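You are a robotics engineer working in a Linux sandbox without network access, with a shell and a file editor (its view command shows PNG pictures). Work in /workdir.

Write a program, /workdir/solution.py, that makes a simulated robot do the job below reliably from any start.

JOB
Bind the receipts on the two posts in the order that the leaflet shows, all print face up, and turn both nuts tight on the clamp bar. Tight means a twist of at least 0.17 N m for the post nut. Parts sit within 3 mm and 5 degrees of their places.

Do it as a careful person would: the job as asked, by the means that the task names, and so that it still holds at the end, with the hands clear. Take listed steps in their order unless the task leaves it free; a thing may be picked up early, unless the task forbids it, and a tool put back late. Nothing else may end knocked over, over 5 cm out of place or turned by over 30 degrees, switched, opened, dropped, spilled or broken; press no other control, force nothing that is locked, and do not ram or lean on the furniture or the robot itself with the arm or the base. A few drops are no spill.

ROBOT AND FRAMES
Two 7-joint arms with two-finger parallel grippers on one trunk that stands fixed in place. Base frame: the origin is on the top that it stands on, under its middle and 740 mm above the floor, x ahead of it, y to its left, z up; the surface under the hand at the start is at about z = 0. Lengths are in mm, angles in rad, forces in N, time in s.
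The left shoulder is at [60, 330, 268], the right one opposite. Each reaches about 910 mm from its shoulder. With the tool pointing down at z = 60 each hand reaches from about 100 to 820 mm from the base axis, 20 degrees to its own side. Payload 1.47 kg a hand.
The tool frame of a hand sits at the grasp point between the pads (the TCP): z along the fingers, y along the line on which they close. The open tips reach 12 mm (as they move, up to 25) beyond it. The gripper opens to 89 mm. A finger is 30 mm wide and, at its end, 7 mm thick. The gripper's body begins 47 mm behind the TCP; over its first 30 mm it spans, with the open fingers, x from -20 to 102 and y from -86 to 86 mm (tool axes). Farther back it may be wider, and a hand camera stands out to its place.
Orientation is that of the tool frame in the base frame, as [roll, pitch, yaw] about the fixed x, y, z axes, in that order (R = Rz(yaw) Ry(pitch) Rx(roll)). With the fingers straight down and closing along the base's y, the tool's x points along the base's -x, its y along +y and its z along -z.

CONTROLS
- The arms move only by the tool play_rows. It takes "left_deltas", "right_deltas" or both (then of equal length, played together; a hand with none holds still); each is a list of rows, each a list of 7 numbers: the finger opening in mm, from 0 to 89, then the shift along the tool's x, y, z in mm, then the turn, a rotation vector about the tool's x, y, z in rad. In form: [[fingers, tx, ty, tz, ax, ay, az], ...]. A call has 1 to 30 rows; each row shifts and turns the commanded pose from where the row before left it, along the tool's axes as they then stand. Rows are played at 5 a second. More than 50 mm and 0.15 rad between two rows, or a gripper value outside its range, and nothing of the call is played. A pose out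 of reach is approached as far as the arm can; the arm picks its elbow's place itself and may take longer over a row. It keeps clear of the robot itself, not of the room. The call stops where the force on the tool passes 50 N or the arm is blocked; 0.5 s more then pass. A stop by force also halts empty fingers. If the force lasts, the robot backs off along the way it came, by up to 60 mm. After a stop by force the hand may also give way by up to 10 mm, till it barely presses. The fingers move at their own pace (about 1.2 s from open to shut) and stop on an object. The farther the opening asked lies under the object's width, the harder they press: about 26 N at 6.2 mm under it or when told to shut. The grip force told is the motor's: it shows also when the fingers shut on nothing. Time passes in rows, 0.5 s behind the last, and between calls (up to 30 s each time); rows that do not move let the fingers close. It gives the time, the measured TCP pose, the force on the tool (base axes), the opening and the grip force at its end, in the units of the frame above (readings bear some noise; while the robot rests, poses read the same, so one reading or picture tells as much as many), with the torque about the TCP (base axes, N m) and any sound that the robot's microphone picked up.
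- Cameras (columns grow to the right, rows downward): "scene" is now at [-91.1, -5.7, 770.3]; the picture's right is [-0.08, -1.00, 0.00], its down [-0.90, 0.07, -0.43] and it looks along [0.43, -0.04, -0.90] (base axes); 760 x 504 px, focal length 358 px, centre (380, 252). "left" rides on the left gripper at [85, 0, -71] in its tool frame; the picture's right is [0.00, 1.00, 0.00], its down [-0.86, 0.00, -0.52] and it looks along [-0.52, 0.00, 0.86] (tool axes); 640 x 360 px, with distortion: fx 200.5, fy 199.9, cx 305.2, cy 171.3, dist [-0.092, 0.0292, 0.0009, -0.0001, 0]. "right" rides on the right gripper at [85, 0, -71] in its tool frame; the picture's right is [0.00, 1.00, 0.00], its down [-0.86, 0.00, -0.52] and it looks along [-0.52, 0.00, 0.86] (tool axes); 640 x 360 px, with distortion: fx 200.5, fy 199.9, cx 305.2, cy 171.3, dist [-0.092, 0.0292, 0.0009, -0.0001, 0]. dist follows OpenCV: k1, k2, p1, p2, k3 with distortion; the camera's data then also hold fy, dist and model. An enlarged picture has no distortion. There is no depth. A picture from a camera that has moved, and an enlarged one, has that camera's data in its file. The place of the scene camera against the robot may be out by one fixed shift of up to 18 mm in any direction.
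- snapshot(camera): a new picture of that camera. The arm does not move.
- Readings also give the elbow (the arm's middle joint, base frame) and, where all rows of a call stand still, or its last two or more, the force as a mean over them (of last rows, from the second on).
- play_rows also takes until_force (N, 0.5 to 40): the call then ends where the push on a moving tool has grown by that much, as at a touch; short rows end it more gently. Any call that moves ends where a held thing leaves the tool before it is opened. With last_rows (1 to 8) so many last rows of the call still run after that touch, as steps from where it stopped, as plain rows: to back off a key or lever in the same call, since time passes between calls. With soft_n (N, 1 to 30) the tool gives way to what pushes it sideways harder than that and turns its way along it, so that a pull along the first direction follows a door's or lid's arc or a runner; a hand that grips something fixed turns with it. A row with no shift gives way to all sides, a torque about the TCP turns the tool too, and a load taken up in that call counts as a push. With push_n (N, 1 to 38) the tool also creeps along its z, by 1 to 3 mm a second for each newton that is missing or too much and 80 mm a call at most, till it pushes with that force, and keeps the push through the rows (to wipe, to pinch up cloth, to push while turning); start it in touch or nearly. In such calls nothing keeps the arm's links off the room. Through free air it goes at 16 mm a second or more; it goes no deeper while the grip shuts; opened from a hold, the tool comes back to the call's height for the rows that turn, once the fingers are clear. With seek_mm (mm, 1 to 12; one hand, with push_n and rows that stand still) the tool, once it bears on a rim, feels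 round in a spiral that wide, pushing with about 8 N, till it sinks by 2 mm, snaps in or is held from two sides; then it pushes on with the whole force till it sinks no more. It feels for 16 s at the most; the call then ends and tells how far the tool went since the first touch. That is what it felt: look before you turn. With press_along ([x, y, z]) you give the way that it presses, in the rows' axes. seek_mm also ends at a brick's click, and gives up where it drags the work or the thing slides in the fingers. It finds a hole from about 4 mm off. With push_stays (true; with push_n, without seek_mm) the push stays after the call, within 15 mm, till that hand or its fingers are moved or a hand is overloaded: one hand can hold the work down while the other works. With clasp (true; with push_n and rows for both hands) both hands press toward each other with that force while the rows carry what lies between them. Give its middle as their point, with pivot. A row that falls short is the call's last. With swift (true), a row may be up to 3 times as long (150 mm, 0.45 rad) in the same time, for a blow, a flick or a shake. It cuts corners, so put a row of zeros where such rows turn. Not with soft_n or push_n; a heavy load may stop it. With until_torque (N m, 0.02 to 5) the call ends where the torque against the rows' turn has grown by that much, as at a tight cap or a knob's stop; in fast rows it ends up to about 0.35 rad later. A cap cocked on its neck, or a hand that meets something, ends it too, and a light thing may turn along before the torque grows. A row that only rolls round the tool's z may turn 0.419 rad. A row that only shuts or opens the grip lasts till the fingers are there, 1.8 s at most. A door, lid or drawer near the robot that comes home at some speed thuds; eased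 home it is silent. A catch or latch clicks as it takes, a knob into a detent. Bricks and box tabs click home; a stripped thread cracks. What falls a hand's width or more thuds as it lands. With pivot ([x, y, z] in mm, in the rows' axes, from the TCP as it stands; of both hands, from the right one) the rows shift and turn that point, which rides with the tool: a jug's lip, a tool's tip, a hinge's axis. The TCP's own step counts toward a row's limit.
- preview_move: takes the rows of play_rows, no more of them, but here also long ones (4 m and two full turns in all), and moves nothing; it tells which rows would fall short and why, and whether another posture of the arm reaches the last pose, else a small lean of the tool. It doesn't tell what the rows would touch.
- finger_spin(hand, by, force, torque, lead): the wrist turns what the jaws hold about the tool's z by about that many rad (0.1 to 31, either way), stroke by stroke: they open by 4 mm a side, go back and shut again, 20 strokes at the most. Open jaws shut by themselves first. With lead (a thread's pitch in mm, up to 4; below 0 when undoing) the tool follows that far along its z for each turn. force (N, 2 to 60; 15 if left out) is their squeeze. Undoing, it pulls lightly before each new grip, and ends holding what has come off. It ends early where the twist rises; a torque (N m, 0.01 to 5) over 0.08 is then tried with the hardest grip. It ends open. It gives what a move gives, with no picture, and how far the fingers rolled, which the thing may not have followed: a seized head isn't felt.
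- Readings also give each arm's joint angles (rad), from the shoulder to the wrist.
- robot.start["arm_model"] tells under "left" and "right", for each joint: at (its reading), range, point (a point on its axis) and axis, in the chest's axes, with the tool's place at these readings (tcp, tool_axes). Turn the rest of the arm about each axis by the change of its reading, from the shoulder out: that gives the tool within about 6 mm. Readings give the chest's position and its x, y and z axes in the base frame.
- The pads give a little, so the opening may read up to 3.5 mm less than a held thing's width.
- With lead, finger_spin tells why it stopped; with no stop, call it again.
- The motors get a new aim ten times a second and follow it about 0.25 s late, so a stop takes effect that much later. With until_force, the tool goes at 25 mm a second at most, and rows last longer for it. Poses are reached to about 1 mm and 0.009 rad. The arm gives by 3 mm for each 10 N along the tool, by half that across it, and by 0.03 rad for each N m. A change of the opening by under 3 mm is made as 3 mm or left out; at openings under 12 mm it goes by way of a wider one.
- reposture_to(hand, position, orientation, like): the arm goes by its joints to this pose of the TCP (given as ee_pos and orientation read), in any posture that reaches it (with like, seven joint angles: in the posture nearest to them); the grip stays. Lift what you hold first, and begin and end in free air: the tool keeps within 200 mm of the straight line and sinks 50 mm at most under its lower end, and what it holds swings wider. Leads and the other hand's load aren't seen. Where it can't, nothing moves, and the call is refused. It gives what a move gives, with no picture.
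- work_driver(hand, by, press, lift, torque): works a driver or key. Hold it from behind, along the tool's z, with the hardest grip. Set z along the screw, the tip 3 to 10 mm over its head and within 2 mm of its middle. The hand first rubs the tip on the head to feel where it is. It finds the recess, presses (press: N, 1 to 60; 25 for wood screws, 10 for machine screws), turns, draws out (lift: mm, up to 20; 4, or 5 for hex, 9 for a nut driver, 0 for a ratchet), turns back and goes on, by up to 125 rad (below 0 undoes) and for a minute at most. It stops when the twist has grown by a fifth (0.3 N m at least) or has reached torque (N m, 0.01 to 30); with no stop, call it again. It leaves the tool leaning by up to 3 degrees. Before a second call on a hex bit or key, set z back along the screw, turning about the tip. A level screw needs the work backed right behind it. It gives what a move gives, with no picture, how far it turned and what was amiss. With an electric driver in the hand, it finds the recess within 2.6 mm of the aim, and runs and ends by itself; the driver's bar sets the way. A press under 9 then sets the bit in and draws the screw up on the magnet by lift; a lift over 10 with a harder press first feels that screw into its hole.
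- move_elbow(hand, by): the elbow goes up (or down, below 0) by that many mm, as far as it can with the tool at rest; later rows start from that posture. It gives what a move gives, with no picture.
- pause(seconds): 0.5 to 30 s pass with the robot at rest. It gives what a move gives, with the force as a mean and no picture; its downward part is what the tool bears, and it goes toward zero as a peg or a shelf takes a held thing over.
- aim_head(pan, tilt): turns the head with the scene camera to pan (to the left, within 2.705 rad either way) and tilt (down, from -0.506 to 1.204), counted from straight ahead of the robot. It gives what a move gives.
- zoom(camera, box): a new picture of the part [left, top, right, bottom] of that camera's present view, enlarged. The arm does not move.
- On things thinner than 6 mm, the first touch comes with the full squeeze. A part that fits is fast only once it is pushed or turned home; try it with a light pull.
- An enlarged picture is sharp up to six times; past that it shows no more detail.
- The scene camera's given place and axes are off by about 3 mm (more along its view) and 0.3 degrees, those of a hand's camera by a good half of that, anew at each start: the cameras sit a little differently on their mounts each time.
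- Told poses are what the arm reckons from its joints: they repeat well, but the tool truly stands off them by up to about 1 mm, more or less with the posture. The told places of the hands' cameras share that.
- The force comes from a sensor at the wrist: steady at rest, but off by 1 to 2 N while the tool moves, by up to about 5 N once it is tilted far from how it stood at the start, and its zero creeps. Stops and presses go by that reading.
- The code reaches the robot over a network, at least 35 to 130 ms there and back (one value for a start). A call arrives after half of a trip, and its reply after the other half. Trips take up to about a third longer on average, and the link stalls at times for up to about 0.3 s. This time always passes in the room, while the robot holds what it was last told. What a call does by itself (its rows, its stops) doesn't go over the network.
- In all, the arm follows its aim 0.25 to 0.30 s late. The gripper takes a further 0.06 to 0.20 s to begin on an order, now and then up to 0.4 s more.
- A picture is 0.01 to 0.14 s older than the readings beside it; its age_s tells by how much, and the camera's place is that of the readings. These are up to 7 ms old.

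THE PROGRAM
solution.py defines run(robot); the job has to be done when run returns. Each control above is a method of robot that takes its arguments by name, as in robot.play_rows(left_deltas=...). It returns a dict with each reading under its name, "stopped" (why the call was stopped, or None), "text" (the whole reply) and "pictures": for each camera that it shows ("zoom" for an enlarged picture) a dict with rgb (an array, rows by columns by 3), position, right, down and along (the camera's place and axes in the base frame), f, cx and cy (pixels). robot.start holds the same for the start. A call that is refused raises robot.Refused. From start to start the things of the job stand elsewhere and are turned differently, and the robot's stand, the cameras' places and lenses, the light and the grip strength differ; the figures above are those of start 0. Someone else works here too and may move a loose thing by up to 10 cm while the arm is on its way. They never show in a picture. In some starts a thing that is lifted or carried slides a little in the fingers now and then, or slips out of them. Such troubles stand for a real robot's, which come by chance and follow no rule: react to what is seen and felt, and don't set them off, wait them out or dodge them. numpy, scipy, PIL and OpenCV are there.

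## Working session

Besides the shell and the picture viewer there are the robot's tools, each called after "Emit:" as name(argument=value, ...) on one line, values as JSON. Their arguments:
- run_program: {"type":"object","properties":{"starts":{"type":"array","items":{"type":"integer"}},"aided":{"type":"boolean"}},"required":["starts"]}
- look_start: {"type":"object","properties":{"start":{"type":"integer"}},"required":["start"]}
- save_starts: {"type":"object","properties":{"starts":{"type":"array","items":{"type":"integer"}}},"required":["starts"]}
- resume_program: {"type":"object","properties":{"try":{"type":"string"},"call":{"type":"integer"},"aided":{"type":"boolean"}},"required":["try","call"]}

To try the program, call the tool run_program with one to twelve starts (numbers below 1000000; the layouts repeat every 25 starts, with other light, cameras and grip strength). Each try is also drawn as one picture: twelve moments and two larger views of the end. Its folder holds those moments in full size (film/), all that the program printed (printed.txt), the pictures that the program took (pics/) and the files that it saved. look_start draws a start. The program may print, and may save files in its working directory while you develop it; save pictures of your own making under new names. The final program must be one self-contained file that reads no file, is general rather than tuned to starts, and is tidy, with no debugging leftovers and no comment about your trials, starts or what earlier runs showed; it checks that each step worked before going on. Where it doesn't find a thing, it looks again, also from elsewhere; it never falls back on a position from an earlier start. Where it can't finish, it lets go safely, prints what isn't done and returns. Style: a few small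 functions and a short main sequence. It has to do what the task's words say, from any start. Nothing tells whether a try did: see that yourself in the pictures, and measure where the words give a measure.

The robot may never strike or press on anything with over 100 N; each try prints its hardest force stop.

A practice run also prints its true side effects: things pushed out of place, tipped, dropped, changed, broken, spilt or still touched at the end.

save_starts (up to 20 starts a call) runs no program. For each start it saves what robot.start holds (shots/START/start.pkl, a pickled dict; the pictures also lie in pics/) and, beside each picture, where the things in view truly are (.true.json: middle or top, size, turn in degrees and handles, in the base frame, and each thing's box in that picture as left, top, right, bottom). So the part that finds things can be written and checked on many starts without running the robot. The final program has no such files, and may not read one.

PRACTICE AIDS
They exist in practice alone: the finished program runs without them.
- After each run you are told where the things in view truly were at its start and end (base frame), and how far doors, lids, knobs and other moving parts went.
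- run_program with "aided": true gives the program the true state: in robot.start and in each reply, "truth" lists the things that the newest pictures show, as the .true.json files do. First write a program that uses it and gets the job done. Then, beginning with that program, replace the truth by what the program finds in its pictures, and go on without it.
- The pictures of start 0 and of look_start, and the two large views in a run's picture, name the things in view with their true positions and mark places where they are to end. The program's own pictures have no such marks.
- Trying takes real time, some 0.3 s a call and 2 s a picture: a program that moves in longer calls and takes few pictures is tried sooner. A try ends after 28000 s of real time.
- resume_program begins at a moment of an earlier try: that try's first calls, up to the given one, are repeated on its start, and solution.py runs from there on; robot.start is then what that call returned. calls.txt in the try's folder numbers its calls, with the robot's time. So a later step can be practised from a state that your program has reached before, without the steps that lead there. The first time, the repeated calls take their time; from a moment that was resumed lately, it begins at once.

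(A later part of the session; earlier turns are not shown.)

```bash
cd /workdir; cat dev/s.py; cat dev/n.py; cat dev/v.py; cat dev/ed.py; python dev/s.py '048_*' | cut -c1-260
```

```text
"""s.py RUNGLOB : compact summary of runs"""
import sys,re,glob
for d in sorted(glob.glob('/workdir/runs/'+sys.argv[1]),key=lambda s:(s.split('/')[-1][:3],int(s.split('start')[-1]))):
    out=[];cur=''
    for l in open(d+'/notes.txt'):
        l=l.rstrip();m=re.match(r' *(\d+) #(\d+) (.*)',l);t,c,b=(m[1],m[2],m[3].strip()) if m else ('','',l)
        if b.startswith('take '):
            n=b[5:].split(' [')[0];w=float(b.split()[-1]);s=float(b.split('short ')[1].split()[0])
            W={'nut':25,'cover':57,'clamp bar':18}.get(n,55)
            out.append('|%s'%n.split()[0][:3]+('' if abs(w-W)<2.5 else '(MISS#%s s%.1f w%.0f)'%(c,s,w)))
        elif b.startswith('choose '):
            v=[float(x) for x in re.findall(r'-?[\d.]+',b)]
            if v[2]: out.append('<lean%.2f%s>'%(v[2],b[7]))
        elif re.match('(lower|pushed|sought): left',b):
            v=float(b.split()[-1])
            if v>1.9 or b[0]!='l': out.append('%s%.0f'%(b[0].upper(),v))
        elif b.startswith('turn '): cur=(float(b.split('turned ')[1].split()[0]),float(b.split('twist ')[1].split()[0]))
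        elif b.startswith('!') and ('out of reach' in b or 'blocked' in b or 'passed 50' in b.split("['")[0] or 'limit' in b.split("['")[0]): out.append('[!#%s %s]'%(c,'reach' if 'reach' in b else 'STOP'))
        elif not m and not b.startswith('bound'): out.append('\n   '+b[:150]+('  (after #%s)'%last if b.startswith('Setback') else '')+'\n  ')
        if cur and not b.startswith(('turn','!')): out.append('T%.1f/%.2f'%cur);cur=''
        if m: last=c
    print(d.split('/')[-1],' '.join(out).replace('\n   \n','\n').replace('\n   \n','\n').rstrip())
"""n.py RUN from to [width]: notes between two call numbers"""
import sys,re
on=False;a,b=int(sys.argv[2]),int(sys.argv[3]);w=int(sys.argv[4]) if len(sys.argv)>4 else 170
for l in open('/workdir/runs/%s/notes.txt'%sys.argv[1]):
    m=re.match(r' *(\d+) #(\d+) ',l)
    if m: on=a<=int(m[2])<=b
    l=l.rstrip().replace('the force on the tool changed by as much as was asked','TOUCH').replace('stopped in row','row').replace(' (left hand)','').replace(' (right hand)','')
    l=re.sub(r'; the c.*?(\[.*\])$',r' \1',l)
    if on and ' spots ' not in l: print(l[:w])
"""v.py cols scale RUN idx... [RUN idx...]: redo and draw logged fits"""
from P import *
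def redo(e):
    part=e.get('part');pic=e['picture'];B=e.get('blocks',());del TRIED[:]
    if e['tag']=='examine':
        if e.get('found') is not None: return part,[(1,e['found'])]
        detect(pic,part,e['place'],(e['extent'],)*2,B,*([True] if e.get('fallen') else []));S=sorted(TRIED,key=lambda t:-t[0])[:1]
    elif e['tag']=='survey': S=[(1,p) for p in patches(pic,part,e['place'],e['extent'],4)]
    elif e['tag']=='spots': S=[(1,p) for p in e['spots']]
    elif e['tag']=='state': return BACK,[]
    else: S=[(1,e['place'])]
    return part,S
if __name__=='__main__':
    ims=[];s=float(sys.argv[2]);jobs=[]
    for a in sys.argv[3:]:
        if '_' in a: jobs.append((a,[]))
        else: jobs[-1][1].append(int(a))
    for r,I in jobs:
        L=log(r,I)
        for i in I:
            e=L[i];part,S=redo(e);print(r,i,e['tag'],part.name,['%.2f %s'%(q,show(T)) for q,T in S],'f %.0f'%e['picture']['f'])
            ims.append(draw(e['picture'],[(part,T,q) for q,T in S],s,e.get('blocks',()),text='%s %d %s'%(r[-5:],i,e['tag'])))
    mont(ims,'view/a.png',int(sys.argv[1]))
def sub(f,a,b,n=1):
    f='/workdir/src/'+{'a':'a_head.py','b':'b_see.py','c':'c_move.py','d':'d_job.py','z':'z_debug.py'}[f]
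    s=open(f).read(); assert s.count(a)>=1,(f,a); assert n==0 or s.count(a)==n,(f,a,s.count(a)); open(f,'w').write(s.replace(a,b))
def func(f,name,new):
    """replaces a top-level function (or, with leading spaces in name, a method)"""
    import re
    p='/workdir/src/'+{'a':'a_head.py','b':'b_see.py','c':'c_move.py','d':'d_job.py','z':'z_debug.py'}[f]
    s=open(p).read();ind=name[:len(name)-len(name.lstrip())];name=name.strip()
    m=re.search(r'^%sdef %s\(.*\n(?:(?:%s[ ]+.*)?\n)*'%(ind,name,ind),s,re.M);assert m,name
    old=m.group(0);tail=old[len(old.rstrip('\n')):]
    open(p,'w').write(s[:m.start()]+(new.strip('\n')+tail if new else '')+s[m.end():])
048_start102 <lean0.25l> |cov |whi |red L59 P59 S-2 |yel L46 P45 S-1 |gre |pin 
   Setback: the pink wad slipped out  (after #206)
   |pin L34 P1 <lean0.45r> |ora L14 P14 S-5 |blu L20 P20 S1 |pur L19 P2 
   Setback: the purple divider does not lie in its seat  (after #384)
   <lean0.25r> <lean0.25r> |pur(MISS#405 s-3.2 w49) <lean0.25r> <lean0.25r> |pur(MISS#419 s-3.2 w48) 
   Setback: the purple divider could not be gripped  (after #419)
   <lean0.25r> <lean0.25r> |pur(MISS#442 s-3.5 w49) <lean0.25r> |pur(MISS#452 s-2.9 w49) <lean0.25r> |pur <lean0.25l> |cov |cla L3 P3 S-1 |nut |nut 
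   Setback: the nut slipped out  (after #669)
   <lean0.75l> [!#742 reach] 
   Setback: the nut had to be put right first  (after #742)
   [!#744 reach] [!#745 reach] 
   Setback: no hand reaches the fingertip  (after #778)
   Setback: no hand reaches the fingertip  (after #852)
   Setback: no hand reaches the fingertip  (after #926)
   Setback: no hand reaches the fingertip  (after #1001)
   Setback: no hand reaches the fingertip  (after #1087)
   <lean0.75l> 
   Setback: the nut had to be put right first  (after #1213)
   <lean0.75l> 
   Setback: the nut had to be put right first  (after #1286)
   <lean0.75l> 
   Setback: the nut had to be put right first  (after #1359)
   Setback: no hand reaches the fingertip  (after #1391)
   Setback: no hand reaches the fingertip  (after #1474)
   Not done: no hand reaches the fingertip. Still to do: nut, the last tightening.
   end: robot time 1963, calls 1520, cpu 718
048_start107 <lean0.25l> |cov |whi |red <lean0.45l> |yel |gre |pin(MISS#211 s9.8 w65) |pin L34 P2 <lean0.45r> |ora L17 P16 S-2 |blu L37 P19 S-1 |pur <lean0.25l> |cov L5 P5 S-2 |cla 
   Setback: the clamp bar does not lie in its seat  (after #445)
   Setback: no hand reaches the clamp bar  (after #459)
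   Setback: no hand reaches the clamp bar  (after #495)
   |cla L3 P3 S1 |nut |nut 
   Setback: the nut had to be put right first  (after #743)
   <lean0.75r> 
   Setback: the nut had to be put right first  (after #837)
   Setback: no hand gets a view  (after #857)
   |nut |nut T5.1/0.23 |nut T5.3/0.25 |nut 
   Done: the receipts are bound and both nuts are tight.
   T0.4/0.22 
   end: robot time 1500, calls 1132, cpu 268
048_start110 <lean0.25r> |cov |whi |red L60 P60 S41 P0 |yel L65 P65 S-0 [!#146 reach] |gre L46 P46 S-3 |pin L33 P32 S-1 
   Setback: the pink wad does not lie in its seat  (after #220)
   |ora L15 P0 |blu |pur <lean0.25l> |cov L4 P4 S-2 |cla L3 P1 <lean0.50r> |nut(MISS#515 s-1.5 w18) <lean0.50r> [!#567 STOP] 
   Setback: the right hand was stopped on its way  (after #567)
   <lean0.50r> |nut(MISS#671 s-0.8 w17) <lean0.50r> |nut 
   Setback: the nut had to be put right first  (after #739)
   |nut |nut 
   Setback: the nut could not be gripped  (after #942)
   Setback: the nut could not be gripped  (after #963)
   Setback: the nut could not be gripped  (after #984)
   Setback: the nut could not be gripped  (after #1005)
   Setback: the nut could not be gripped  (after #1026)
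   Setback: the nut could not be gripped  (after #1047)
   |nut T5.1/0.22 |nut T5.5/0.31 
   Setback: the nut could not be gripped  (after #1196)
   Setback: the nut could not be gripped  (after #1217)
   Setback: the nut could not be gripped  (after #1238)
   Setback: the nut could not be gripped  (after #1259)
   |nut 
   Done: the receipts are bound and both nuts are tight.
   T0.4/0.30 
   end: robot time 1834, calls 1299, cpu 212
048_start117 <lean0.25r> |cov |whi L60 P59 S-1 |red |yel(MISS#142 s10.1 w65) |yel |gre L28 P27 S-4 |pin L33 P32 S-1 |ora L32 P15 S-2 |blu |pur <lean0.25l> |cov L22 P21 S-0 |cla L20 P3 S-1 |nut 
   Setback: no hand reaches the nut  (after #555)
   Setback: no hand reaches the fingertip  (after #586)
   Setback: no hand reaches the fingertip  (after #680)
   |nut L6 P6 S-2 
   Setback: the nut does not lie in its seat  (after #844)
   end: robot time 1106, calls 854, cpu 272
048_start120 <lean0.25l> |cov |whi |red L59 P59 S-5 |yel L46 P46 S-1 |gre |pin L51 P33 S-1 <lean0.25r> |ora L33 P27 S-4 |blu |pur L19 P19 S-3 <lean0.25l> |cov |cla <lean0.25r> |nut 
   Setback: the nut had to be put right first  (after #527)
   |nut 
   Setback: the nut does not lie in its seat  (after #601)
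   end: robot time 748, calls 611, cpu 126
048_start124 <lean0.25r> |cov |whi |red 
   Setback: the red divider is not in the hand as it should be  (after #96)
   |red(MISS#133 s0.4 w48) |red(MISS#164 s0.6 w44) |red(MISS#195 s-0.1 w48) |red(MISS#226 s0.0 w48) <lean0.25r> 
   Setback: the red divider had to be put right first  (after #237)
   <lean0.25r> |red(MISS#259 s67.3 w65) <lean0.25r> |red(MISS#269 s0.1 w49) |red(MISS#279 s0.3 w48) <lean0.25r> |red(MISS#287 s67.3 w65) <lean0.25r> 
   Setback: the red divider had to be put right first  (after #298)
   <lean0.25r> |red(MISS#353 s4.5 w48) <lean0.25r> |red 
   Setback: the red divider had to be put right first  (after #375)
   <lean0.25l> |red |yel L65 P65 S-1 [!#462 reach] |gre L46 P45 S-3 |pin L51 P51 S30 P2 [!#533 reach] <lean0.25r> |ora <lean0.25l> |blu |pur 
   Setback: the purple divider does not lie in its seat  (after #661)
   <lean0.25r> |pur <lean0.25l> |cov 
   Setback: the left hand was stopped on its way  (after #704)
   <lean0.25r> |cov L21 P19 S15 P15 S-5 [!#754 reach] 
   Setback: no hand reaches the clamp bar  (after #784)
   <lean0.25l> 
   Setback: the clamp bar had to be put right first  (after #869)
   <lean0.25l> [!#897 STOP] 
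   Setback: the clamp bar had to be put right first  (after #897)
   <lean0.65l> <lean0.25l> 
   Setback: the clamp bar had to be put right first  (after #995)
   |cla(MISS#1028 s-0.9 w2) |cla(MISS#1038 s4.7 w0) |cla(MISS#1048 s-0.8 w2) <lean0.25l> 
   Setback: the clamp bar had to be put right first  (after #1059)
   <lean0.65r> <lean0.25r> 
   Setback: the clamp bar had to be put right first  (after #1157)
   <lean0.25r> 
   Setback: the clamp bar had to be put right first  (after #1185)
   <lean0.65r> <lean0.25l> 
   Setback: the clamp bar had to be put right first  (after #1283)
   <lean0.65r> <lean0.25r> 
   Setback: the clamp bar had to be put right first  (after #1381)
   <lean0.25r> 
   Setback: the clamp bar had to be put right first  (after #1416)
   <lean0.25r> 
   Setback: the clamp bar had to be put right first  (after #1444)
   <lean0.25l> 
   Setback: the clamp bar had to be put right first  (after #1473)
   Not done: the clamp bar had to be put right first. Still to do: clamp bar, nut, nut, the last tightening.
   end: robot time 1688, calls 1477, cpu 309
048_start125 <lean0.25r> |cov |whi |red 
   Setback: the red divider is not in the hand as it should be  (after #97)
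   <lean0.25r> |red 
   Setback: the red divider slipped out  (after #125)
   <lean0.25r> |red 
   Setback: the red divider slipped out  (after #153)
   <lean0.25r> |red 
   Setback: the red divider slipped out  (after #182)
   <lean0.25r> |red 
   Setback: the red divider slipped out  (after #210)
   <lean0.25r> |red 
   Setback: the red divider had to be put right first  (after #249)
   |red(MISS#274 s-0.1 w42) <lean0.25r> |red 
   Setback: the right hand was stopped on its way  (after #310)
   <lean0.25r> 
   Setback: the red divider had to be put right first  (after #337)
   Setback: no hand reaches the fingertip  (after #359)
   <lean0.25r> 
   Setback: the red divider had to be put right first  (after #383)
   <lean0.25r> 
   Setback: the red divider had to be put right first  (after #412)
   Setback: no hand reaches the fingertip  (after #434)
   Not done: no hand reaches the fingertip. Still to do: red divider, yellow wad, green divider, pink wad, orange divider, blue wad, purple divider, cove
   end: robot time 725, calls 434, cpu 152
048_start128 <lean0.25r> |bin(MISS#22 s-0.9 w70) <lean0.25r> |cov |whi |red <lean0.25l> |yel L47 P47 S0 |gre L47 P47 S47 P47 S-1 
   Setback: the green divider does not lie in its seat  (after #217)
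   <lean0.25r> 
   Setback: the green divider had to be put right first  (after #245)
   <lean0.25r> |gre L45 P38 S-7 |pin L33 P32 S0 <lean0.45r> [!#354 reach] |ora(MISS#354 s9.6 w65) <lean0.45l> |ora |blu L37 P20 S0 |pur <lean0.25l> |cov |cla L20 P3 S-1 
   Setback: the clamp bar does not lie in its seat  (after #543)
   |cla L2 P2 S2 P2 S2 
   Setback: the clamp bar does not lie in its seat  (after #574)
   |nut <lean0.25l> |nut 
   Setback: the nut had to be put right first  (after #701)
   |nut |nut T4.9/0.23 |nut T4.7/0.23 |nut 
   Done: the receipts are bound and both nuts are tight.
   T0.4/0.32 
   end: robot time 1491, calls 966, cpu 206
048_start137 |bin(MISS#21 s-0.9 w70) <lean0.25r> |cov [!#71 STOP] |whi |red L59 P42 S-1 |yel L47 P0 |gre L28 P28 S-4 |pin |ora L14 P14 S-4 |blu L19 P19 S-1 |pur <lean0.25r> [!#419 STOP] |cov |cla L3 P3 S-2 |nut 
   Setback: no hand reaches the nut  (after #596)
   <lean0.70r> [!#770 reach] |nut(MISS#770 s12.7 w35) <lean0.70l> |nut 
   Setback: the nut had to be put right first  (after #906)
   |nut L7 P-0 
   Setback: the nut does not lie in its seat  (after #981)
   end: robot time 1253, calls 991, cpu 323
048_start139 |bin(MISS#21 s-0.3 w70) <lean0.25r> |cov |whi |red L61 P61 S-2 |yel L46 P1 |gre L47 P47 S36 P19 
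   Setback: the green divider does not lie in its seat  (after #207)
   Setback: the green divider is not to be seen  (after #257)
   Setback: the green divider is not to be seen  (after #303)
   Setback: the green divider is not to be seen  (after #353)
   Setback: the green divider is not to be seen  (after #405)
   Setback: the green divider is not to be seen  (after #457)
   Setback: the green divider is not to be seen  (after #509)
   Setback: the green divider is not to be seen  (after #560)
   Setback: the green divider is not to be seen  (after #610)
   Setback: the green divider is not to be seen  (after #661)
   <lean0.25l> |gre 
   Setback: the green divider slipped out  (after #696)
   <lean0.25l> |gre 
   Setback: the green divider slipped out  (after #738)
   Not done: the green divider slipped out. Still to do: green divider, pink wad, orange divider, blue wad, purple divider, cover, clamp bar, nut, nut, t
   end: robot time 2472, calls 742, cpu 1702
048_start143 <lean0.25r> <lean0.25r> |cov(MISS#25 s-3.2 w50) <lean0.25r> |cov(MISS#35 s-3.1 w50) <lean0.25r> |cov(MISS#45 s-2.9 w50) 
   Setback: the cover could not be gripped  (after #45)
   <lean0.25r> |cov(MISS#79 s-3.1 w50) <lean0.25r> |cov(MISS#89 s-3.3 w50) <lean0.25r> <lean0.25r> <lean0.25r> 
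   Setback: the cover had to be put right first  (after #108)
   <lean0.25r> |cov(MISS#128 s-2.2 w50) <lean0.25r> |cov(MISS#138 s-2.5 w50) <lean0.25r> |cov(MISS#148 s-2.2 w50) <lean0.25r> |cov(MISS#158 s-2.3 w50) <lean0.25r> 
   Setback: the cover had to be put right first  (after #169)
   <lean0.25r> |cov(MISS#189 s-1.6 w50) <lean0.25r> |cov(MISS#199 s-2.8 w50) <lean0.25r> |cov(MISS#209 s-1.9 w50) <lean0.25r> |cov(MISS#219 s-1.5 w50) <lean0.25r> 
   Setback: the cover had to be put right first  (after #230)
   <lean0.25r> |cov(MISS#250 s-1.2 w50) <lean0.25r> |cov(MISS#260 s-0.5 w50) <lean0.25r> |cov(MISS#270 s-1.1 w50) <lean0.25r> |cov(MISS#280 s-0.1 w50) <lean0.25r> 
   Setback: the cover had to be put right first  (after #291)
   <lean0.25r> |cov(MISS#311 s-1.0 w50) <lean0.25r> |cov(MISS#321 s-0.8 w50) <lean0.25r> |cov(MISS#331 s-1.0 w50) <lean0.25r> |cov(MISS#341 s-1.6 w50) <lean0.25r> 
   Setback: the cover had to be put right first  (after #352)
   <lean0.25r> |cov(MISS#372 s-1.0 w50) <lean0.25r> |cov(MISS#382 s-1.3 w50) <lean0.25r> |cov(MISS#392 s-0.9 w50) <lean0.25r> |cov(MISS#402 s1.7 w50) <lean0.25r> 
   Setback: the cover had to be put right first  (after #413)
   <lean0.25r> |cov(MISS#433 s-1.1 w50) <lean0.25r> |cov(MISS#443 s-0.9 w50) <lean0.25r> |cov(MISS#453 s-0.9 w50) <lean0.25r> |cov(MISS#463 s-1.2 w50) <lean0.25r> [!#474 reach] [!#475 reach] 
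   Setback: the cover had to be put right first  (after #475)
   [!#477 reach] <lean0.25r> |cov(MISS#495 s-1.1 w50) <lean0.25r> |cov(MISS#505 s-0.9 w50) <lean0.25r> |cov(MISS#515 s-1.1 w50) <lean0.25r> |cov(MISS#525 s-1.0 w50) <lean0.25r> 
   Setback: the cover had to be put right first  (after #536)
   <lean0.25r> |cov(MISS#556 s-0.5 w50) <lean0.25r> |cov(MISS#566 s-0.9 w50) <lean0.25r> |cov(MISS#576 s-0.8 w50) <lean0.25r> |cov(MISS#586 s-1.1 w50) <lean0.25r> 
   Setback: the cover had to be put right first  (after #597)
   <lean0.25r> |cov(MISS#618 s-0.7 w50) <lean0.25r> |cov(MISS#628 s-1.1 w50) <lean0.25r> |cov(MISS#638 s-0.8 w50) <lean0.25r> |cov(MISS#648 s-1.1 w50) <lean0.25r> 
   Setback: the cover had to be put right first  (after #659)
   <lean0.25r> |cov(MISS#679 s-0.1 w50) <lean0.25r> |cov(MISS#689 s-1.4 w50) <lean0.25r> |cov(MISS#699 s-0.8 w50) <lean0.25r> |cov(MISS#709 s-1.2 w50) <lean0.25r> 
   Setback: the cover had to be put right first  (after #720)
   Not done: the cover had to be put right first. Still to do: white wad, red divider, yellow wad, green divider, pink wad, orange divider, blue wad, pur
   end: robot time 1282, calls 724, cpu 308
048_start146 <lean0.25r> |bin(MISS#25 s-1.0 w70) <lean0.25r> |cov |whi(MISS#74 s10.2 w65) |whi(MISS#82 s9.8 w65) <lean0.25r> |whi L80 P79 S0 |red L60 P59 S-4 <lean0.45r> |yel L46 P46 S-1 |gre L46 P28 S-4 |pin |ora L13 P1 |blu L19 P0 |pur <lean0.25r> |cov L4 P1
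   Setback: the cover does not lie in its seat  (after #452)
   <lean0.25l> |cov |cla |nut L6 P-1 |nut |nut T16.7/0.24 |nut T7.7/0.22 |nut 
   Done: the receipts are bound and both nuts are tight.
   T1.6/0.32 
   end: robot time 1367, calls 957, cpu 118
```

```bash
cd /workdir; python dev/n.py 048_start125 70 440 190; ls runs/048_start125 runs/048_start125/film
```

```text
 102 #73 examine white wad flat 1.00 [305.8 -74.2 20.8 y91.2 t0.1] [] 15
 102 #74 examine white wad flat 1.00 [305.6 -74.2 20.9 y91.2 t0.1] [] 16
 102 #75 posts [1.   0.85] [305.2 -67.7 9.5 y91.1 t0.1] 17
 102 #75 on posts white wad [-0.5 -0.2 -0.6 y0.1 t0.1]
 110 #78 survey red divider 18
 110 #79 examine red divider flat 0.81 [319.3 -241.3 0.9 y-88.2 t0.1] [] 19
 110 #81 choose right [3.14 0.   0.  ] 0.84
 116 #82 resync [-0.5 0.4 1.5 y0.4 t0.3]
 116 #83 examine red divider flat 1.00 [308.8 -252.8 12.8 y-88.1 t0.0] [] 20
 125 #87 take red divider [308.8 -252.8 28.8 y91.9 t0.0] short -2.68 [-0.48  0.82 -0.07] width 54.70
 134 #93 in hand [0.95 0.72] [-1.4 0.4 -0.1 y0.2 t0.2] 21
 134 #94 examine white wad flat 1.00 [303.3 -75.1 20.0 y91.3 t0.2] [] 22
 134 #95 posts [0.88 0.83] [303.2 -68.4 8.5 y91.1 t0.0] 23
 137 #96   ! right [302.9 -73.9 118.1 y-88.5 t0.3] w 48.10 F [-0.2, -0.1, 0.0] row 5: the held thing left the tool []
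 137 #97 in hand [0.06 0.27] [-1.2 -2.1 0.7 y-1.8 t2.5] 24
Setback: the red divider is not in the hand as it should be
 145 #102 survey white wad 25
 145 #103 examine white wad flat 0.64 [601.2 32.0 18.9 y-1.1 t0.0] [] 26
 150 #105 resync [1.8 1.2 0.5 y0.3 t0.1]
 150 #106 examine red divider flat 0.50 None ['0.22 [598.9 31.9 24.6 y174.8 t0.0]'] 27
 156 #109 survey red divider 28
 156 #110 examine red divider flat 0.69 [337.6 -83.7 10.3 y47.6 t0.4] [] 29
 172 #113 examine red divider flat 0.88 [328.6 -96.8 21.3 y47.7 t0.1] [] 30
 178 #118 choose right [0.   0.   0.25] 0.89
 182 #120 examine red divider flat 0.85 [327.5 -96.7 21.1 y47.6 t0.1] [] 32
 188 #122   ! right [324.7 -99.9 43.3 y47.6 t14.3] w 64.80 F [-0.3, 0.0, 0.3] row 4: TOUCH; the  []
 191 #124 take red divider [323.8 -100.7 44.6 y47.6 t14.2] short 0.50 [-0.14  0.24 -0.75] width 54.70
 192 #125   ! right [319.3 -105.9 68.5 y47.6 t14.2] w 44.50 F [-0.3, 0.0, -0.3] row 4: the held thing left the tool []
Setback: the red divider slipped out
 199 #130 survey white wad 33
 199 #131 examine white wad flat 0.65 [601.1 32.2 19.1 y178.9 t0.0] [] 34
 205 #134 examine red divider flat 0.50 None ['0.24 [599.6 32.3 22.5 y172.9 t0.0]'] 35
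 210 #137 survey red divider 36
 210 #138 examine red divider flat 0.82 [336.1 -83.8 10.4 y47.2 t0.1] [] 37
 216 #141 examine red divider flat 0.82 [327.2 -96.7 21.4 y47.4 t0.1] [] 38
 222 #146 choose right [  0.   -25.     0.25] 1.83
 226 #148 examine red divider flat 0.79 [325.9 -96.4 20.8 y47.3 t0.1] [] 40
 232 #150   ! right [305.9 -118.3 41.8 y47.2 t14.2] w 65.20 F [-0.5, 0.6, 1.2] row 4: TOUCH; the  []
 235 #152 take red divider [305.3 -118.8 44.4 y47.3 t14.2] short -0.65 [ 0.67  0.03 -0.36] width 54.70
 237 #153   ! right [300.5 -124.2 66.8 y47.2 t14.2] w 48.10 F [-0.1, 0.2, -0.2] row 4: the held thing left the tool []
Setback: the red divider slipped out
 243 #158 survey white wad 41
 243 #159 examine white wad flat 0.65 [601.6 32.2 18.4 y178.9 t0.0] [] 42
 249 #161 resync [-0.3 -0.6 2.7 y-0.3 t0.5]
 249 #162 examine red divider flat 0.50 None ['0.24 [597.8 30.2 28.2 y175.5 t3.4]'] 43
 255 #166 survey red divider 44
 255 #167 examine red divider flat 0.81 [333.5 -90.5 10.4 y40.4 t0.1] [] 45
 260 #170 examine red divider flat 0.72 [322.4 -103.0 20.8 y40.6 t0.1] [] 46
 277 #175 choose right [ 0.   25.    0.25] 1.92
 281 #177 examine red divider flat 0.84 [323.5 -103.5 21.0 y40.6 t0.1] [] 48
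 287 #179   ! right [339.5 -90.1 43.1 y40.6 t14.0] w 64.80 F [0.1, -0.4, 1.5] row 4: TOUCH; the  []
 290 #181 take red divider [338.4 -90.8 44.5 y40.6 t14.2] short 0.41 [ 0.42 -0.56 -0.85] width 54.40
 291 #182   ! right [332.9 -95.0 69.3 y40.7 t14.4] w 47.50 F [-0.2, -0.1, 0.0] row 4: the held thing left the tool []
Setback: the red divider slipped out
 298 #187 survey white wad 49
 298 #188 examine white wad flat 0.63 [601.5 32.1 18.6 y-1.0 t0.0] [] 50
 304 #191 examine red divider flat 0.50 None ['0.18 [599.3 33.6 21.0 y174.1 t0.0]'] 51
 309 #194 survey red divider 52
 309 #195 examine red divider flat 0.52 [325.9 -90.3 26.8 y38.5 t16.2] [] 53
 324 #198 examine red divider flat 0.58 [323.7 -104.4 21.9 y39.7 t13.1] [] 54
 340 #203 choose right [0.   0.   0.25] 0.87
 344 #205 examine red divider flat 0.86 [324.6 -104.3 22.1 y39.8 t13.1] [] 56
 353 #209 take red divider [325.8 -107.6 46.0 y37.8 t8.9] short -3.19 [ 0.41 -0.35 -0.21] width 54.70
 354 #210   ! right [326.8 -111.9 71.3 y37.6 t8.9] w 47.50 F [-0.1, 0.0, -0.2] row 4: the held thing left the tool []
Setback: the red divider slipped out
 361 #215 survey white wad 57
 361 #216 examine white wad flat 0.65 [601.1 32.1 19.0 y-1.1 t0.0] [] 58
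 367 #218 resync [0.9 1.6 -0.8 y0.4 t0.4]
 367 #219 examine red divider flat 0.50 None ['0.20 [600.4 34.1 19.8 y173.1 t0.0]'] 59
 372 #222 survey red divider 60
 372 #223 examine red divider flat 0.78 [341.0 -101.4 4.3 y27.8 t0.1] [] 61
 378 #226 examine red divider flat 0.69 [326.7 -113.7 23.6 y26.7 t0.0] [] 62
 394 #231 choose right [0.   0.   0.25] 0.87
 398 #233 examine red divider flat 0.84 [326.8 -113.5 21.9 y27.2 t0.1] [] 64
 405 #235   ! right [323.6 -115.0 43.1 y27.0 t14.2] w 64.80 F [-1.1, -0.7, 2.6] row 4: TOUCH; the  []
 407 #237 take red divider [322.0 -116.0 45.4 y27.2 t14.3] short -0.64 [-0.14 -0.94  0.07] width 54.70
 421 #249   ! right [293.0 235.9 24.1 y157.1 t14.1] w 54.70 F [-0.3, -0.3, 0.8] row 3: TOUCH; the  []
Setback: the red divider had to be put right first
 431 #255 survey white wad 65
 431 #256 examine white wad flat 1.00 [299.1 -74.6 10.9 y81.7 t0.1] [] 66
 436 #259 examine red divider flat 0.50 None ['0.80 [292.3 -69.8 23.6 y-98.1 t3.2]'] 67
 441 #262 survey red divider 68
 441 #263 examine red divider flat 1.00 [293.4 251.4 -8.4 y157.0 t0.1] [] 69
 448 #265 resync [-0.1 0.1 2.3 y-0.1 t0.2]
 448 #266 examine red divider flat 1.00 [287.0 239.7 1.0 y156.9 t0.0] [] 70
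 448 #268 choose left [3.14 0.   0.  ] 2.61
 451 #270 examine red divider flat 0.97 [287.2 239.8 1.9 y156.9 t0.1] [] 71
 458 #272   ! left [287.0 239.9 20.2 y-23.0 t0.1] w 64.80 F [0.1, 1.0, 1.3] row 4: TOUCH []
 461 #274 take red divider [287.1 239.8 22.4 y-23.1 t0.1] short -0.12 [ 1.81  0.29 -3.02] width 42.50
 469 #280 choose right [ 0.   25.    0.25] 2.72
 474 #281 resync [0.4 0.1 -1.4 y0.0 t0.3]
 474 #282 examine red divider flat 0.78 [287.1 237.6 0.7 y157.1 t0.0] [] 72
 480 #284   ! right [268.9 245.6 22.1 y157.1 t14.3] w 64.80 F [-0.2, 0.2, 0.1] row 4: TOUCH; the  []
 483 #286 take red divider [269.1 245.3 24.2 y157.0 t14.3] short -0.07 [ 0.08 -0.18 -0.18] width 54.40
 496 #293 in hand [0.99 1.  ] [0.2 -0.7 -1.2 y-0.1 t1.1] 73
 496 #294 examine white wad flat 0.98 [291.0 -86.1 19.6 y-98.3 t0.0] [] 74
 496 #295 posts [0.6  0.09] [290.4 -91.6 9.0 y-97.7 t0.0] 75
 500 #299 in hand [0.97 0.94] [0.4 -0.7 -1.4 y-0.1 t1.6] 76
 500 #300 examine white wad flat 1.00 [290.1 -87.2 20.6 y81.7 t0.1] [] 77
 500 #301 posts [0.56 0.27] [287.2 -92.1 9.3 y-97.7 t0.0] 78
 503 #305 in hand [0.97 0.81] [0.4 -0.6 -1.4 y-0.1 t1.9] 79
 503 #306 examine white wad flat 1.00 [289.7 -86.8 20.4 y81.7 t0.1] [] 80
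 503 #307 posts [0.56 0.28] [286.9 -92.1 9.2 y-97.7 t0.0] 81
 506 #310   ! right [271.9 -74.5 149.1 y-98.2 t14.5] w 47.50 F [-0.4, -0.1, -0.3] row 5: the held thing left the tool []
Setback: the right hand was stopped on its way
 513 #314 survey white wad 82
 513 #315 examine white wad flat 0.81 [298.8 -74.5 11.5 y-98.2 t0.9] [] 83
 518 #318 examine red divider flat 0.57 [354.8 -49.5 10.6 y88.7 t0.0] [] 84
 518 #319 examine red divider flat 0.57 [354.3 -49.4 10.6 y88.7 t0.0] [] 85
 518 #320 posts [0.17 0.03] [357.8 -57.2 9.1 y-87.9 t0.0] 86
 524 #323 survey red divider 87
 524 #324 examine red divider face down 0.86 [329.1 -36.4 12.8 y90.8 t61.0] [] 88
 541 #327 examine red divider face down 0.64 [318.7 -52.6 25.7 y-87.2 t63.7] [] 89
 558 #333 choose right [ 1.05 14.    0.25] 1.56
 569 #336 drag red divider [318.7 -52.6 25.7 y-87.2 t63.7] [-99.98   2.23] short -15.43
 573 #337 dragged [217.9 -28.6 47.7 y60.1 t14.3]
Setback: the red divider had to be put right first
 581 #342 survey white wad 92
 581 #343 examine white wad flat 1.00 [267.3 -74.1 10.5 y-71.4 t0.1] [] 93
 586 #346 examine red divider flat 0.56 [321.4 -57.5 26.6 y90.2 t0.0] [] 94
 586 #347 examine red divider flat 0.69 [330.2 -52.9 12.1 y-88.6 t4.1] [] 95
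 586 #348 posts [0.3  0.02] [318.1 -66.9 9.0 y-81.1 t0.0] 96
 593 #351 survey red divider 97
 593 #352 examine red divider flat 0.99 [347.5 -35.7 -7.2 y-89.9 t0.0] [] 98
 599 #355 examine red divider flat 0.86 [340.7 -49.4 1.1 y-90.0 t0.0] [] 99
Setback: no hand reaches the fingertip
 606 #360 survey white wad 102
 606 #361 examine white wad flat 1.00 [267.3 -74.1 10.5 y-71.4 t0.1] [] 103
 612 #364 examine red divider flat 0.69 [330.2 -52.8 12.4 y-88.6 t4.1] [] 104
 612 #365 examine red divider flat 0.57 [321.0 -57.3 26.3 y90.2 t0.0] [] 105
 612 #366 posts [0.27 0.13] [324.9 -64.5 8.9 y-81.9 t0.0] 106
 618 #369 survey red divider 107
 618 #370 examine red divider flat 0.99 [347.5 -35.7 -7.2 y-89.9 t0.0] [] 108
 625 #373 examine red divider flat 0.85 [341.0 -49.2 1.1 y-90.0 t0.0] [] 109
 631 #379 choose right [ 1.57 14.    0.25] 1.70
 641 #382   ! right [354.4 -36.5 28.3 y90.0 t14.3] w 0.00 F [-0.7, -0.3, 1.7] row 18: TOUCH; the []
 641 #382 drag red divider [341.0 -49.2 1.1 y-90.0 t0.0] [99.97  2.38] short -0.51
 645 #383 dragged [455.7 -33.3 28.0 y90.1 t14.4]
Setback: the red divider had to be put right first
 653 #388 survey white wad 112
 653 #389 examine white wad flat 1.00 [267.3 -74.1 10.5 y-71.4 t0.1] [] 113
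 658 #392 examine red divider flat 1.00 [380.8 -46.6 0.3 y-82.7 t0.1] [] 114
 658 #393 examine red divider flat 1.00 [380.5 -46.5 0.1 y-82.7 t0.1] [] 115
 658 #394 posts [0.51 0.11] [386.3 -51.4 9.0 y-82.7 t0.0] 116
 665 #397 survey red divider 117
 665 #398 examine red divider flat 1.00 [387.7 -34.3 -7.2 y-82.9 t0.0] [] 118
 671 #400 resync [0.4 0.7 2.3 y0.0 t0.3]
 671 #401 examine red divider flat 1.00 [380.7 -46.9 1.9 y-83.0 t0.1] [] 119
 678 #408 choose right [ 4.71 14.    0.25] 1.89
 689 #411   ! right [377.0 -56.8 29.1 y-89.8 t14.3] w 0.00 F [-1.2, -0.6, 3.4] row 19: TOUCH; the []
 689 #411 drag red divider [380.7 -46.9 1.9 y-83.0 t0.1] [-99.2  -12.64] short -0.70
 693 #412 dragged [281.0 -67.7 30.8 y-90.0 t14.2]
Setback: the red divider had to be put right first
 700 #417 survey white wad 122
 700 #418 examine white wad flat 1.00 [247.3 -74.2 11.4 y-79.2 t0.1] [] 123
 706 #421 examine red divider flat 1.00 [315.1 -51.7 0.5 y-75.7 t0.1] [] 124
 706 #422 examine red divider flat 1.00 [314.9 -51.8 0.4 y-75.7 t0.1] [] 125
 706 #423 posts [0.17 0.  ] [320.6 -63.8 9.0 y-71.0 t0.0] 126
 712 #426 survey red divider 127
 712 #427 examine red divider flat 1.00 [322.2 -39.6 -7.3 y-75.9 t0.0] [] 128
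 719 #429 resync [0.1 -1.4 -1.1 y-0.3 t0.2]
 719 #430 examine red divider flat 1.00 [315.2 -51.8 2.0 y-76.1 t0.1] [] 129
Setback: no hand reaches the fingertip
Not done: no hand reaches the fingertip. Still to do: red divider, yellow wad, green divider, pink wad, orange divider, blue wad, purple divider, cover, clamp bar, nut, nut, the last tighten
end: robot time 725, calls 434, cpu 152
runs/048_start125:
calls.txt
film
film.png
log.pkl
notes.txt
pics
printed.txt
solution.py

runs/048_start125/film:
00_0s.png
01_19s.png
02_56s.png
03_82s.png
04_118s.png
05_155s.png
06_221s.png
07_291s.png
08_417s.png
09_524s.png
10_689s.png
11_726s.png
```

```bash
cd /workdir; python dev/v.py 3 0.8 048_start125 24 26 30 46 56 66 67 73 75
```

```text
048_start125 24 held red divider ['1.00 [304.8 -76.5 102.7 y89.9 t2.9]'] f 287
048_start125 26 examine white wad ['1.00 [601.2 32.0 18.9 y-1.1 t0.0]'] f 2903
048_start125 30 examine red divider ['1.00 [328.6 -96.8 21.3 y47.7 t0.1]'] f 341
048_start125 46 examine red divider ['1.00 [322.4 -103.0 20.8 y40.6 t0.1]'] f 342
048_start125 56 examine red divider ['1.00 [324.6 -104.3 22.1 y39.8 t13.1]'] f 332
048_start125 66 examine white wad ['1.00 [299.1 -74.6 10.9 y81.7 t0.1]'] f 2664
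048_start125 67 examine red divider ['0.80 [292.3 -69.8 23.6 y-98.1 t3.2]'] f 326
048_start125 73 held red divider ['1.00 [198.8 -30.8 125.2 y-98.2 t1.3]'] f 284
048_start125 75 binder binder back ['1.00 [290.4 -91.6 9.0 y-97.7 t0.0]'] f 382
```

View /workdir/view/a.png

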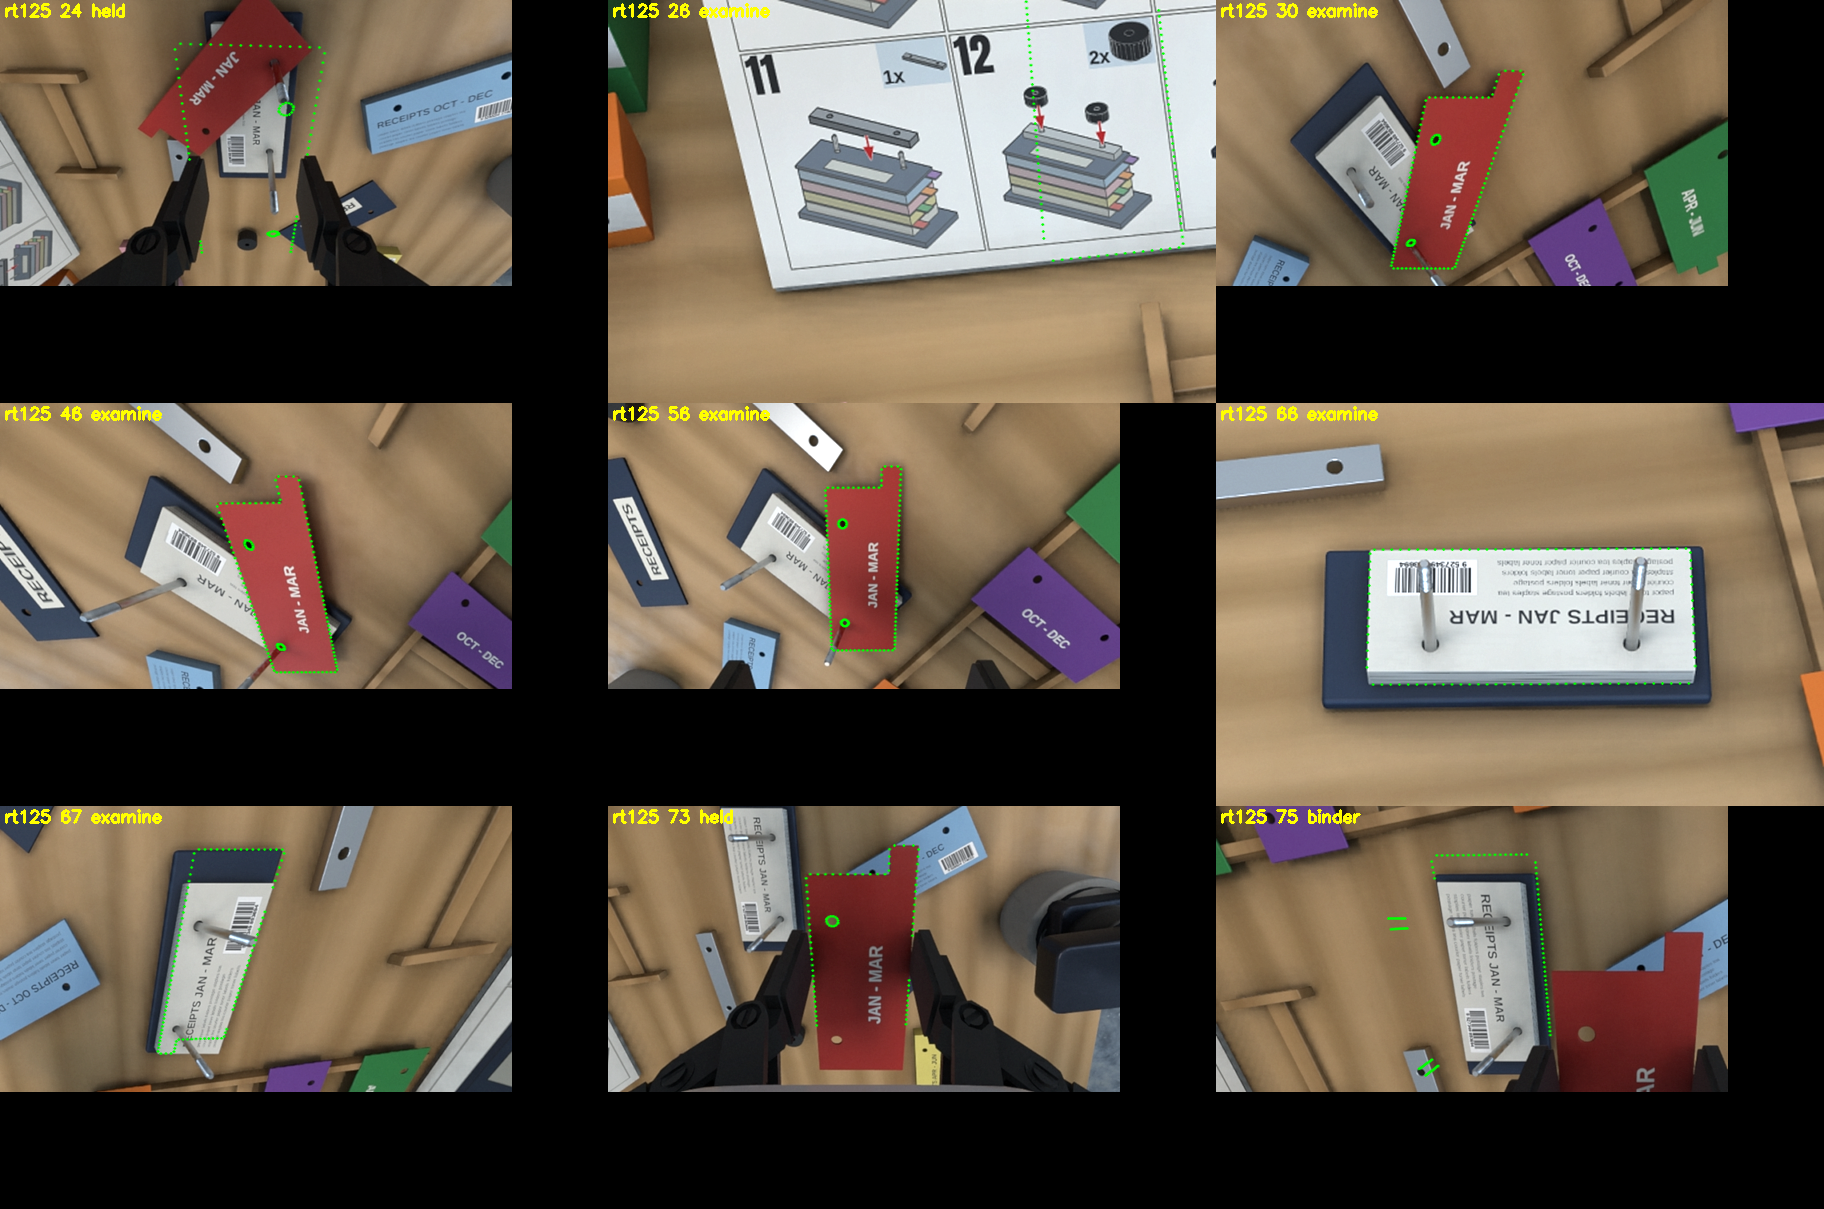

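```bash
cd /workdir; python dev/n.py 048_start124 88 380 150 | grep -v -e resync -e survey | cut -c6- | head -90
```

```text
#92 in hand [0.99 0.91] [0.4 -0.0 0.0 y0.1 t1.2] 21
#93 examine white wad flat 1.00 [327.5 -266.0 20.9 y0.3 t0.1] [] 22
#94 posts [1. 1.] [333.9 -265.7 9.2 y0.8 t0.0] 23
#95   ! right [327.4 -264.9 118.8 y0.6 t1.1] w 48.00 F [0.2, 0.1, -0.5] row 5: the held thing left the tool []
#96 in hand [0.13 0.3 ] [-1.5 -0.9 1.3 y-1.4 t5.0] 24
ck: the red divider is not in the hand as it should be
#102 examine white wad flat 0.54 [565.3 -100.1 21.8 y88.9 t9.0] [] 26
#105 examine red divider flat 0.50 None ['0.37 [561.3 -104.4 24.4 y86.6 t0.0]'] 27
#109 examine red divider flat 0.93 [344.7 -288.2 21.2 y-0.1 t0.1] [] 29
#112 examine red divider flat 0.91 [332.2 -281.3 22.2 y-0.1 t0.1] [] 30
#127 choose right [  0 -25   0] 3.65
#129 examine red divider flat 1.00 [332.5 -281.7 22.1 y-0.1 t0.1] [] 31
#131   ! right [306.8 -281.1 41.0 y-0.1 t0.0] w 64.80 F [-0.4, 0.3, 0.5] row 4: TOUCH; the  []
#133 take red divider [307.5 -281.6 42.7 y-0.1 t0.1] short 0.39 [ 0.81 -0.55 -1.24] width 48.40
#158 choose right [  0 -25   0] 5.15
#160 examine red divider flat 1.00 [332.5 -284.7 21.9 y0.3 t0.1] [] 32
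#162   ! right [308.0 -284.7 40.9 y0.5 t0.1] w 64.80 F [-0.6, 0.3, 0.6] row 4: TOUCH; the  []
#164 take red divider [307.5 -284.8 42.4 y0.3 t0.1] short 0.56 [ 1.75 -0.65 -3.71] width 43.60
#189 choose right [  0 -25   0] 6.65
#191 examine red divider flat 0.94 [333.5 -284.4 22.2 y0.0 t0.1] [] 33
#193   ! right [308.3 -283.6 40.6 y0.2 t0.2] w 64.80 F [-0.5, 0.4, 1.6] row 4: TOUCH; the  []
#195 take red divider [308.5 -284.4 42.7 y0.0 t0.1] short -0.06 [ 0.69 -0.69 -1.19] width 48.40
#220 choose right [  0 -25   0] 8.15
#222 examine red divider flat 0.97 [333.9 -287.9 22.2 y-0.2 t0.1] [] 34
#224   ! right [309.2 -287.5 40.7 y-0.3 t0.1] w 64.80 F [-0.4, -0.2, 1.8] row 4: TOUCH; the  []
#226 take red divider [308.9 -287.8 42.7 y-0.2 t0.1] short 0.00 [ 0.62 -0.88 -1.15] width 48.00
#233 choose right [ 0.   14.    0.25] 1.37
#236   ! right [363.8 -267.5 68.0 y0.1 t14.3] w 0.00 F [-0.4, 0.2, -0.4] row 11: TOUCH; the []
#236 drag red divider [332.2 -281.3 22.2 y-0.1 t0.1] [14.28 98.98] short 18.74
#237 dragged [377.8 -168.9 63.4 y0.1 t14.2]
ck: the red divider had to be put right first
#243 examine white wad flat 0.56 [564.1 -100.0 23.6 y88.8 t7.8] [] 37
#246 examine red divider flat 0.50 None ['0.36 [560.3 -104.1 26.2 y87.5 t0.0]'] 38
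#250 examine red divider flat 0.80 [382.4 -199.8 21.6 y46.4 t0.1] [] 40
#253 examine red divider flat 0.94 [370.6 -194.3 21.5 y46.2 t0.1] [] 41
#255 choose right [  0.   -25.     0.25] 1.83
#257 examine red divider flat 1.00 [370.2 -194.1 22.1 y46.4 t0.1] [] 42
#259   ! right [338.4 -228.1 108.9 y46.3 t14.2] w 65.20 F [0.0, 0.8, 1.0] row 1: TOUCH; the  []
#259 take red divider [349.2 -216.1 45.6 y46.4 t14.2] short 67.33 [ -0.06   0.33 -65.28] width 65.20
#263 choose right [ 0.   25.    0.25] 1.94
#265 examine red divider flat 0.99 [369.9 -194.0 22.0 y46.4 t0.1] [] 43
#267   ! right [384.4 -179.3 43.7 y46.4 t14.3] w 64.80 F [0.0, -0.6, 2.0] row 4: TOUCH; the  []
#269 take red divider [383.5 -179.9 45.5 y46.4 t14.2] short 0.08 [ 0.46 -1.37 -1.05] width 48.80
#273 choose right [0 0 0] 2.90
#275 examine red divider flat 0.99 [374.9 -199.9 22.0 y40.1 t0.1] [] 44
#277   ! right [374.6 -199.8 40.7 y40.1 t0.1] w 64.80 F [-0.3, 0.3, 0.5] row 4: TOUCH; the  []
#279 take red divider [374.9 -199.9 42.5 y40.1 t0.1] short 0.27 [ 0.37 -0.31 -1.32] width 48.00
#283 choose right [  0.   -25.     0.25] 3.32
#285 examine red divider flat 0.91 [375.6 -200.7 22.2 y40.2 t0.2] [] 45
#287   ! right [340.2 -230.5 109.1 y40.2 t13.9] w 65.20 F [-0.3, 0.4, 0.4] row 1: TOUCH; the  []
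#287 take red divider [352.4 -220.4 45.8 y40.2 t14.2] short 67.32 [  0.13  -0.28 -65.27] width 65.20
#294 choose right [ 0.52 14.    0.25] 1.54
#297   ! right [404.2 -144.1 49.8 y29.9 t14.1] w 0.00 F [-0.2, 0.7, 0.2] row 18: TOUCH; the []
#297 drag red divider [370.6 -194.3 21.5 y46.2 t0.1] [ 5.98 99.82] short 0.31
#298 dragged [409.6 -44.0 27.5 y29.9 t14.1]
ck: the red divider had to be put right first
#304 examine white wad flat 0.61 [567.7 -100.2 21.5 y90.2 t0.0] [] 48
#307 examine red divider flat 0.50 None ['0.25 [568.0 -104.1 20.7 y87.6 t3.3]'] 49
#311 examine red divider flat 0.95 [413.1 -180.1 20.1 y32.7 t0.1] [] 51
#314 examine red divider flat 0.91 [400.1 -175.0 21.3 y32.7 t0.1] [] 52
#347 choose right [0.   0.   0.25] 0.94
#349 examine red divider flat 1.00 [399.9 -173.9 21.9 y32.8 t0.1] [] 54
#351   ! right [395.1 -176.8 47.9 y32.6 t14.2] w 64.80 F [-0.7, 0.8, 0.7] row 3: TOUCH; the  []
#353 take red divider [395.3 -176.9 45.4 y32.8 t14.3] short 4.50 [ 0.12 -0.55 -3.98] width 48.00
#357 choose right [  0.   -25.     0.25] 1.88
#359 examine red divider flat 1.00 [403.9 -181.4 21.9 y28.9 t0.1] [] 55
#361   ! right [378.3 -195.9 43.7 y29.2 t14.5] w 65.20 F [0.1, 1.1, 0.5] row 4: TOUCH; the  []
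#363 take red divider [377.3 -196.1 45.5 y28.8 t14.3] short 0.07 [-1.45 -0.53 -0.79] width 54.80
#375   ! right [363.4 18.0 25.0 y134.9 t14.3] w 54.80 F [0.1, 0.7, 0.3] row 3: TOUCH; the  []
ck: the red divider had to be put right first
```

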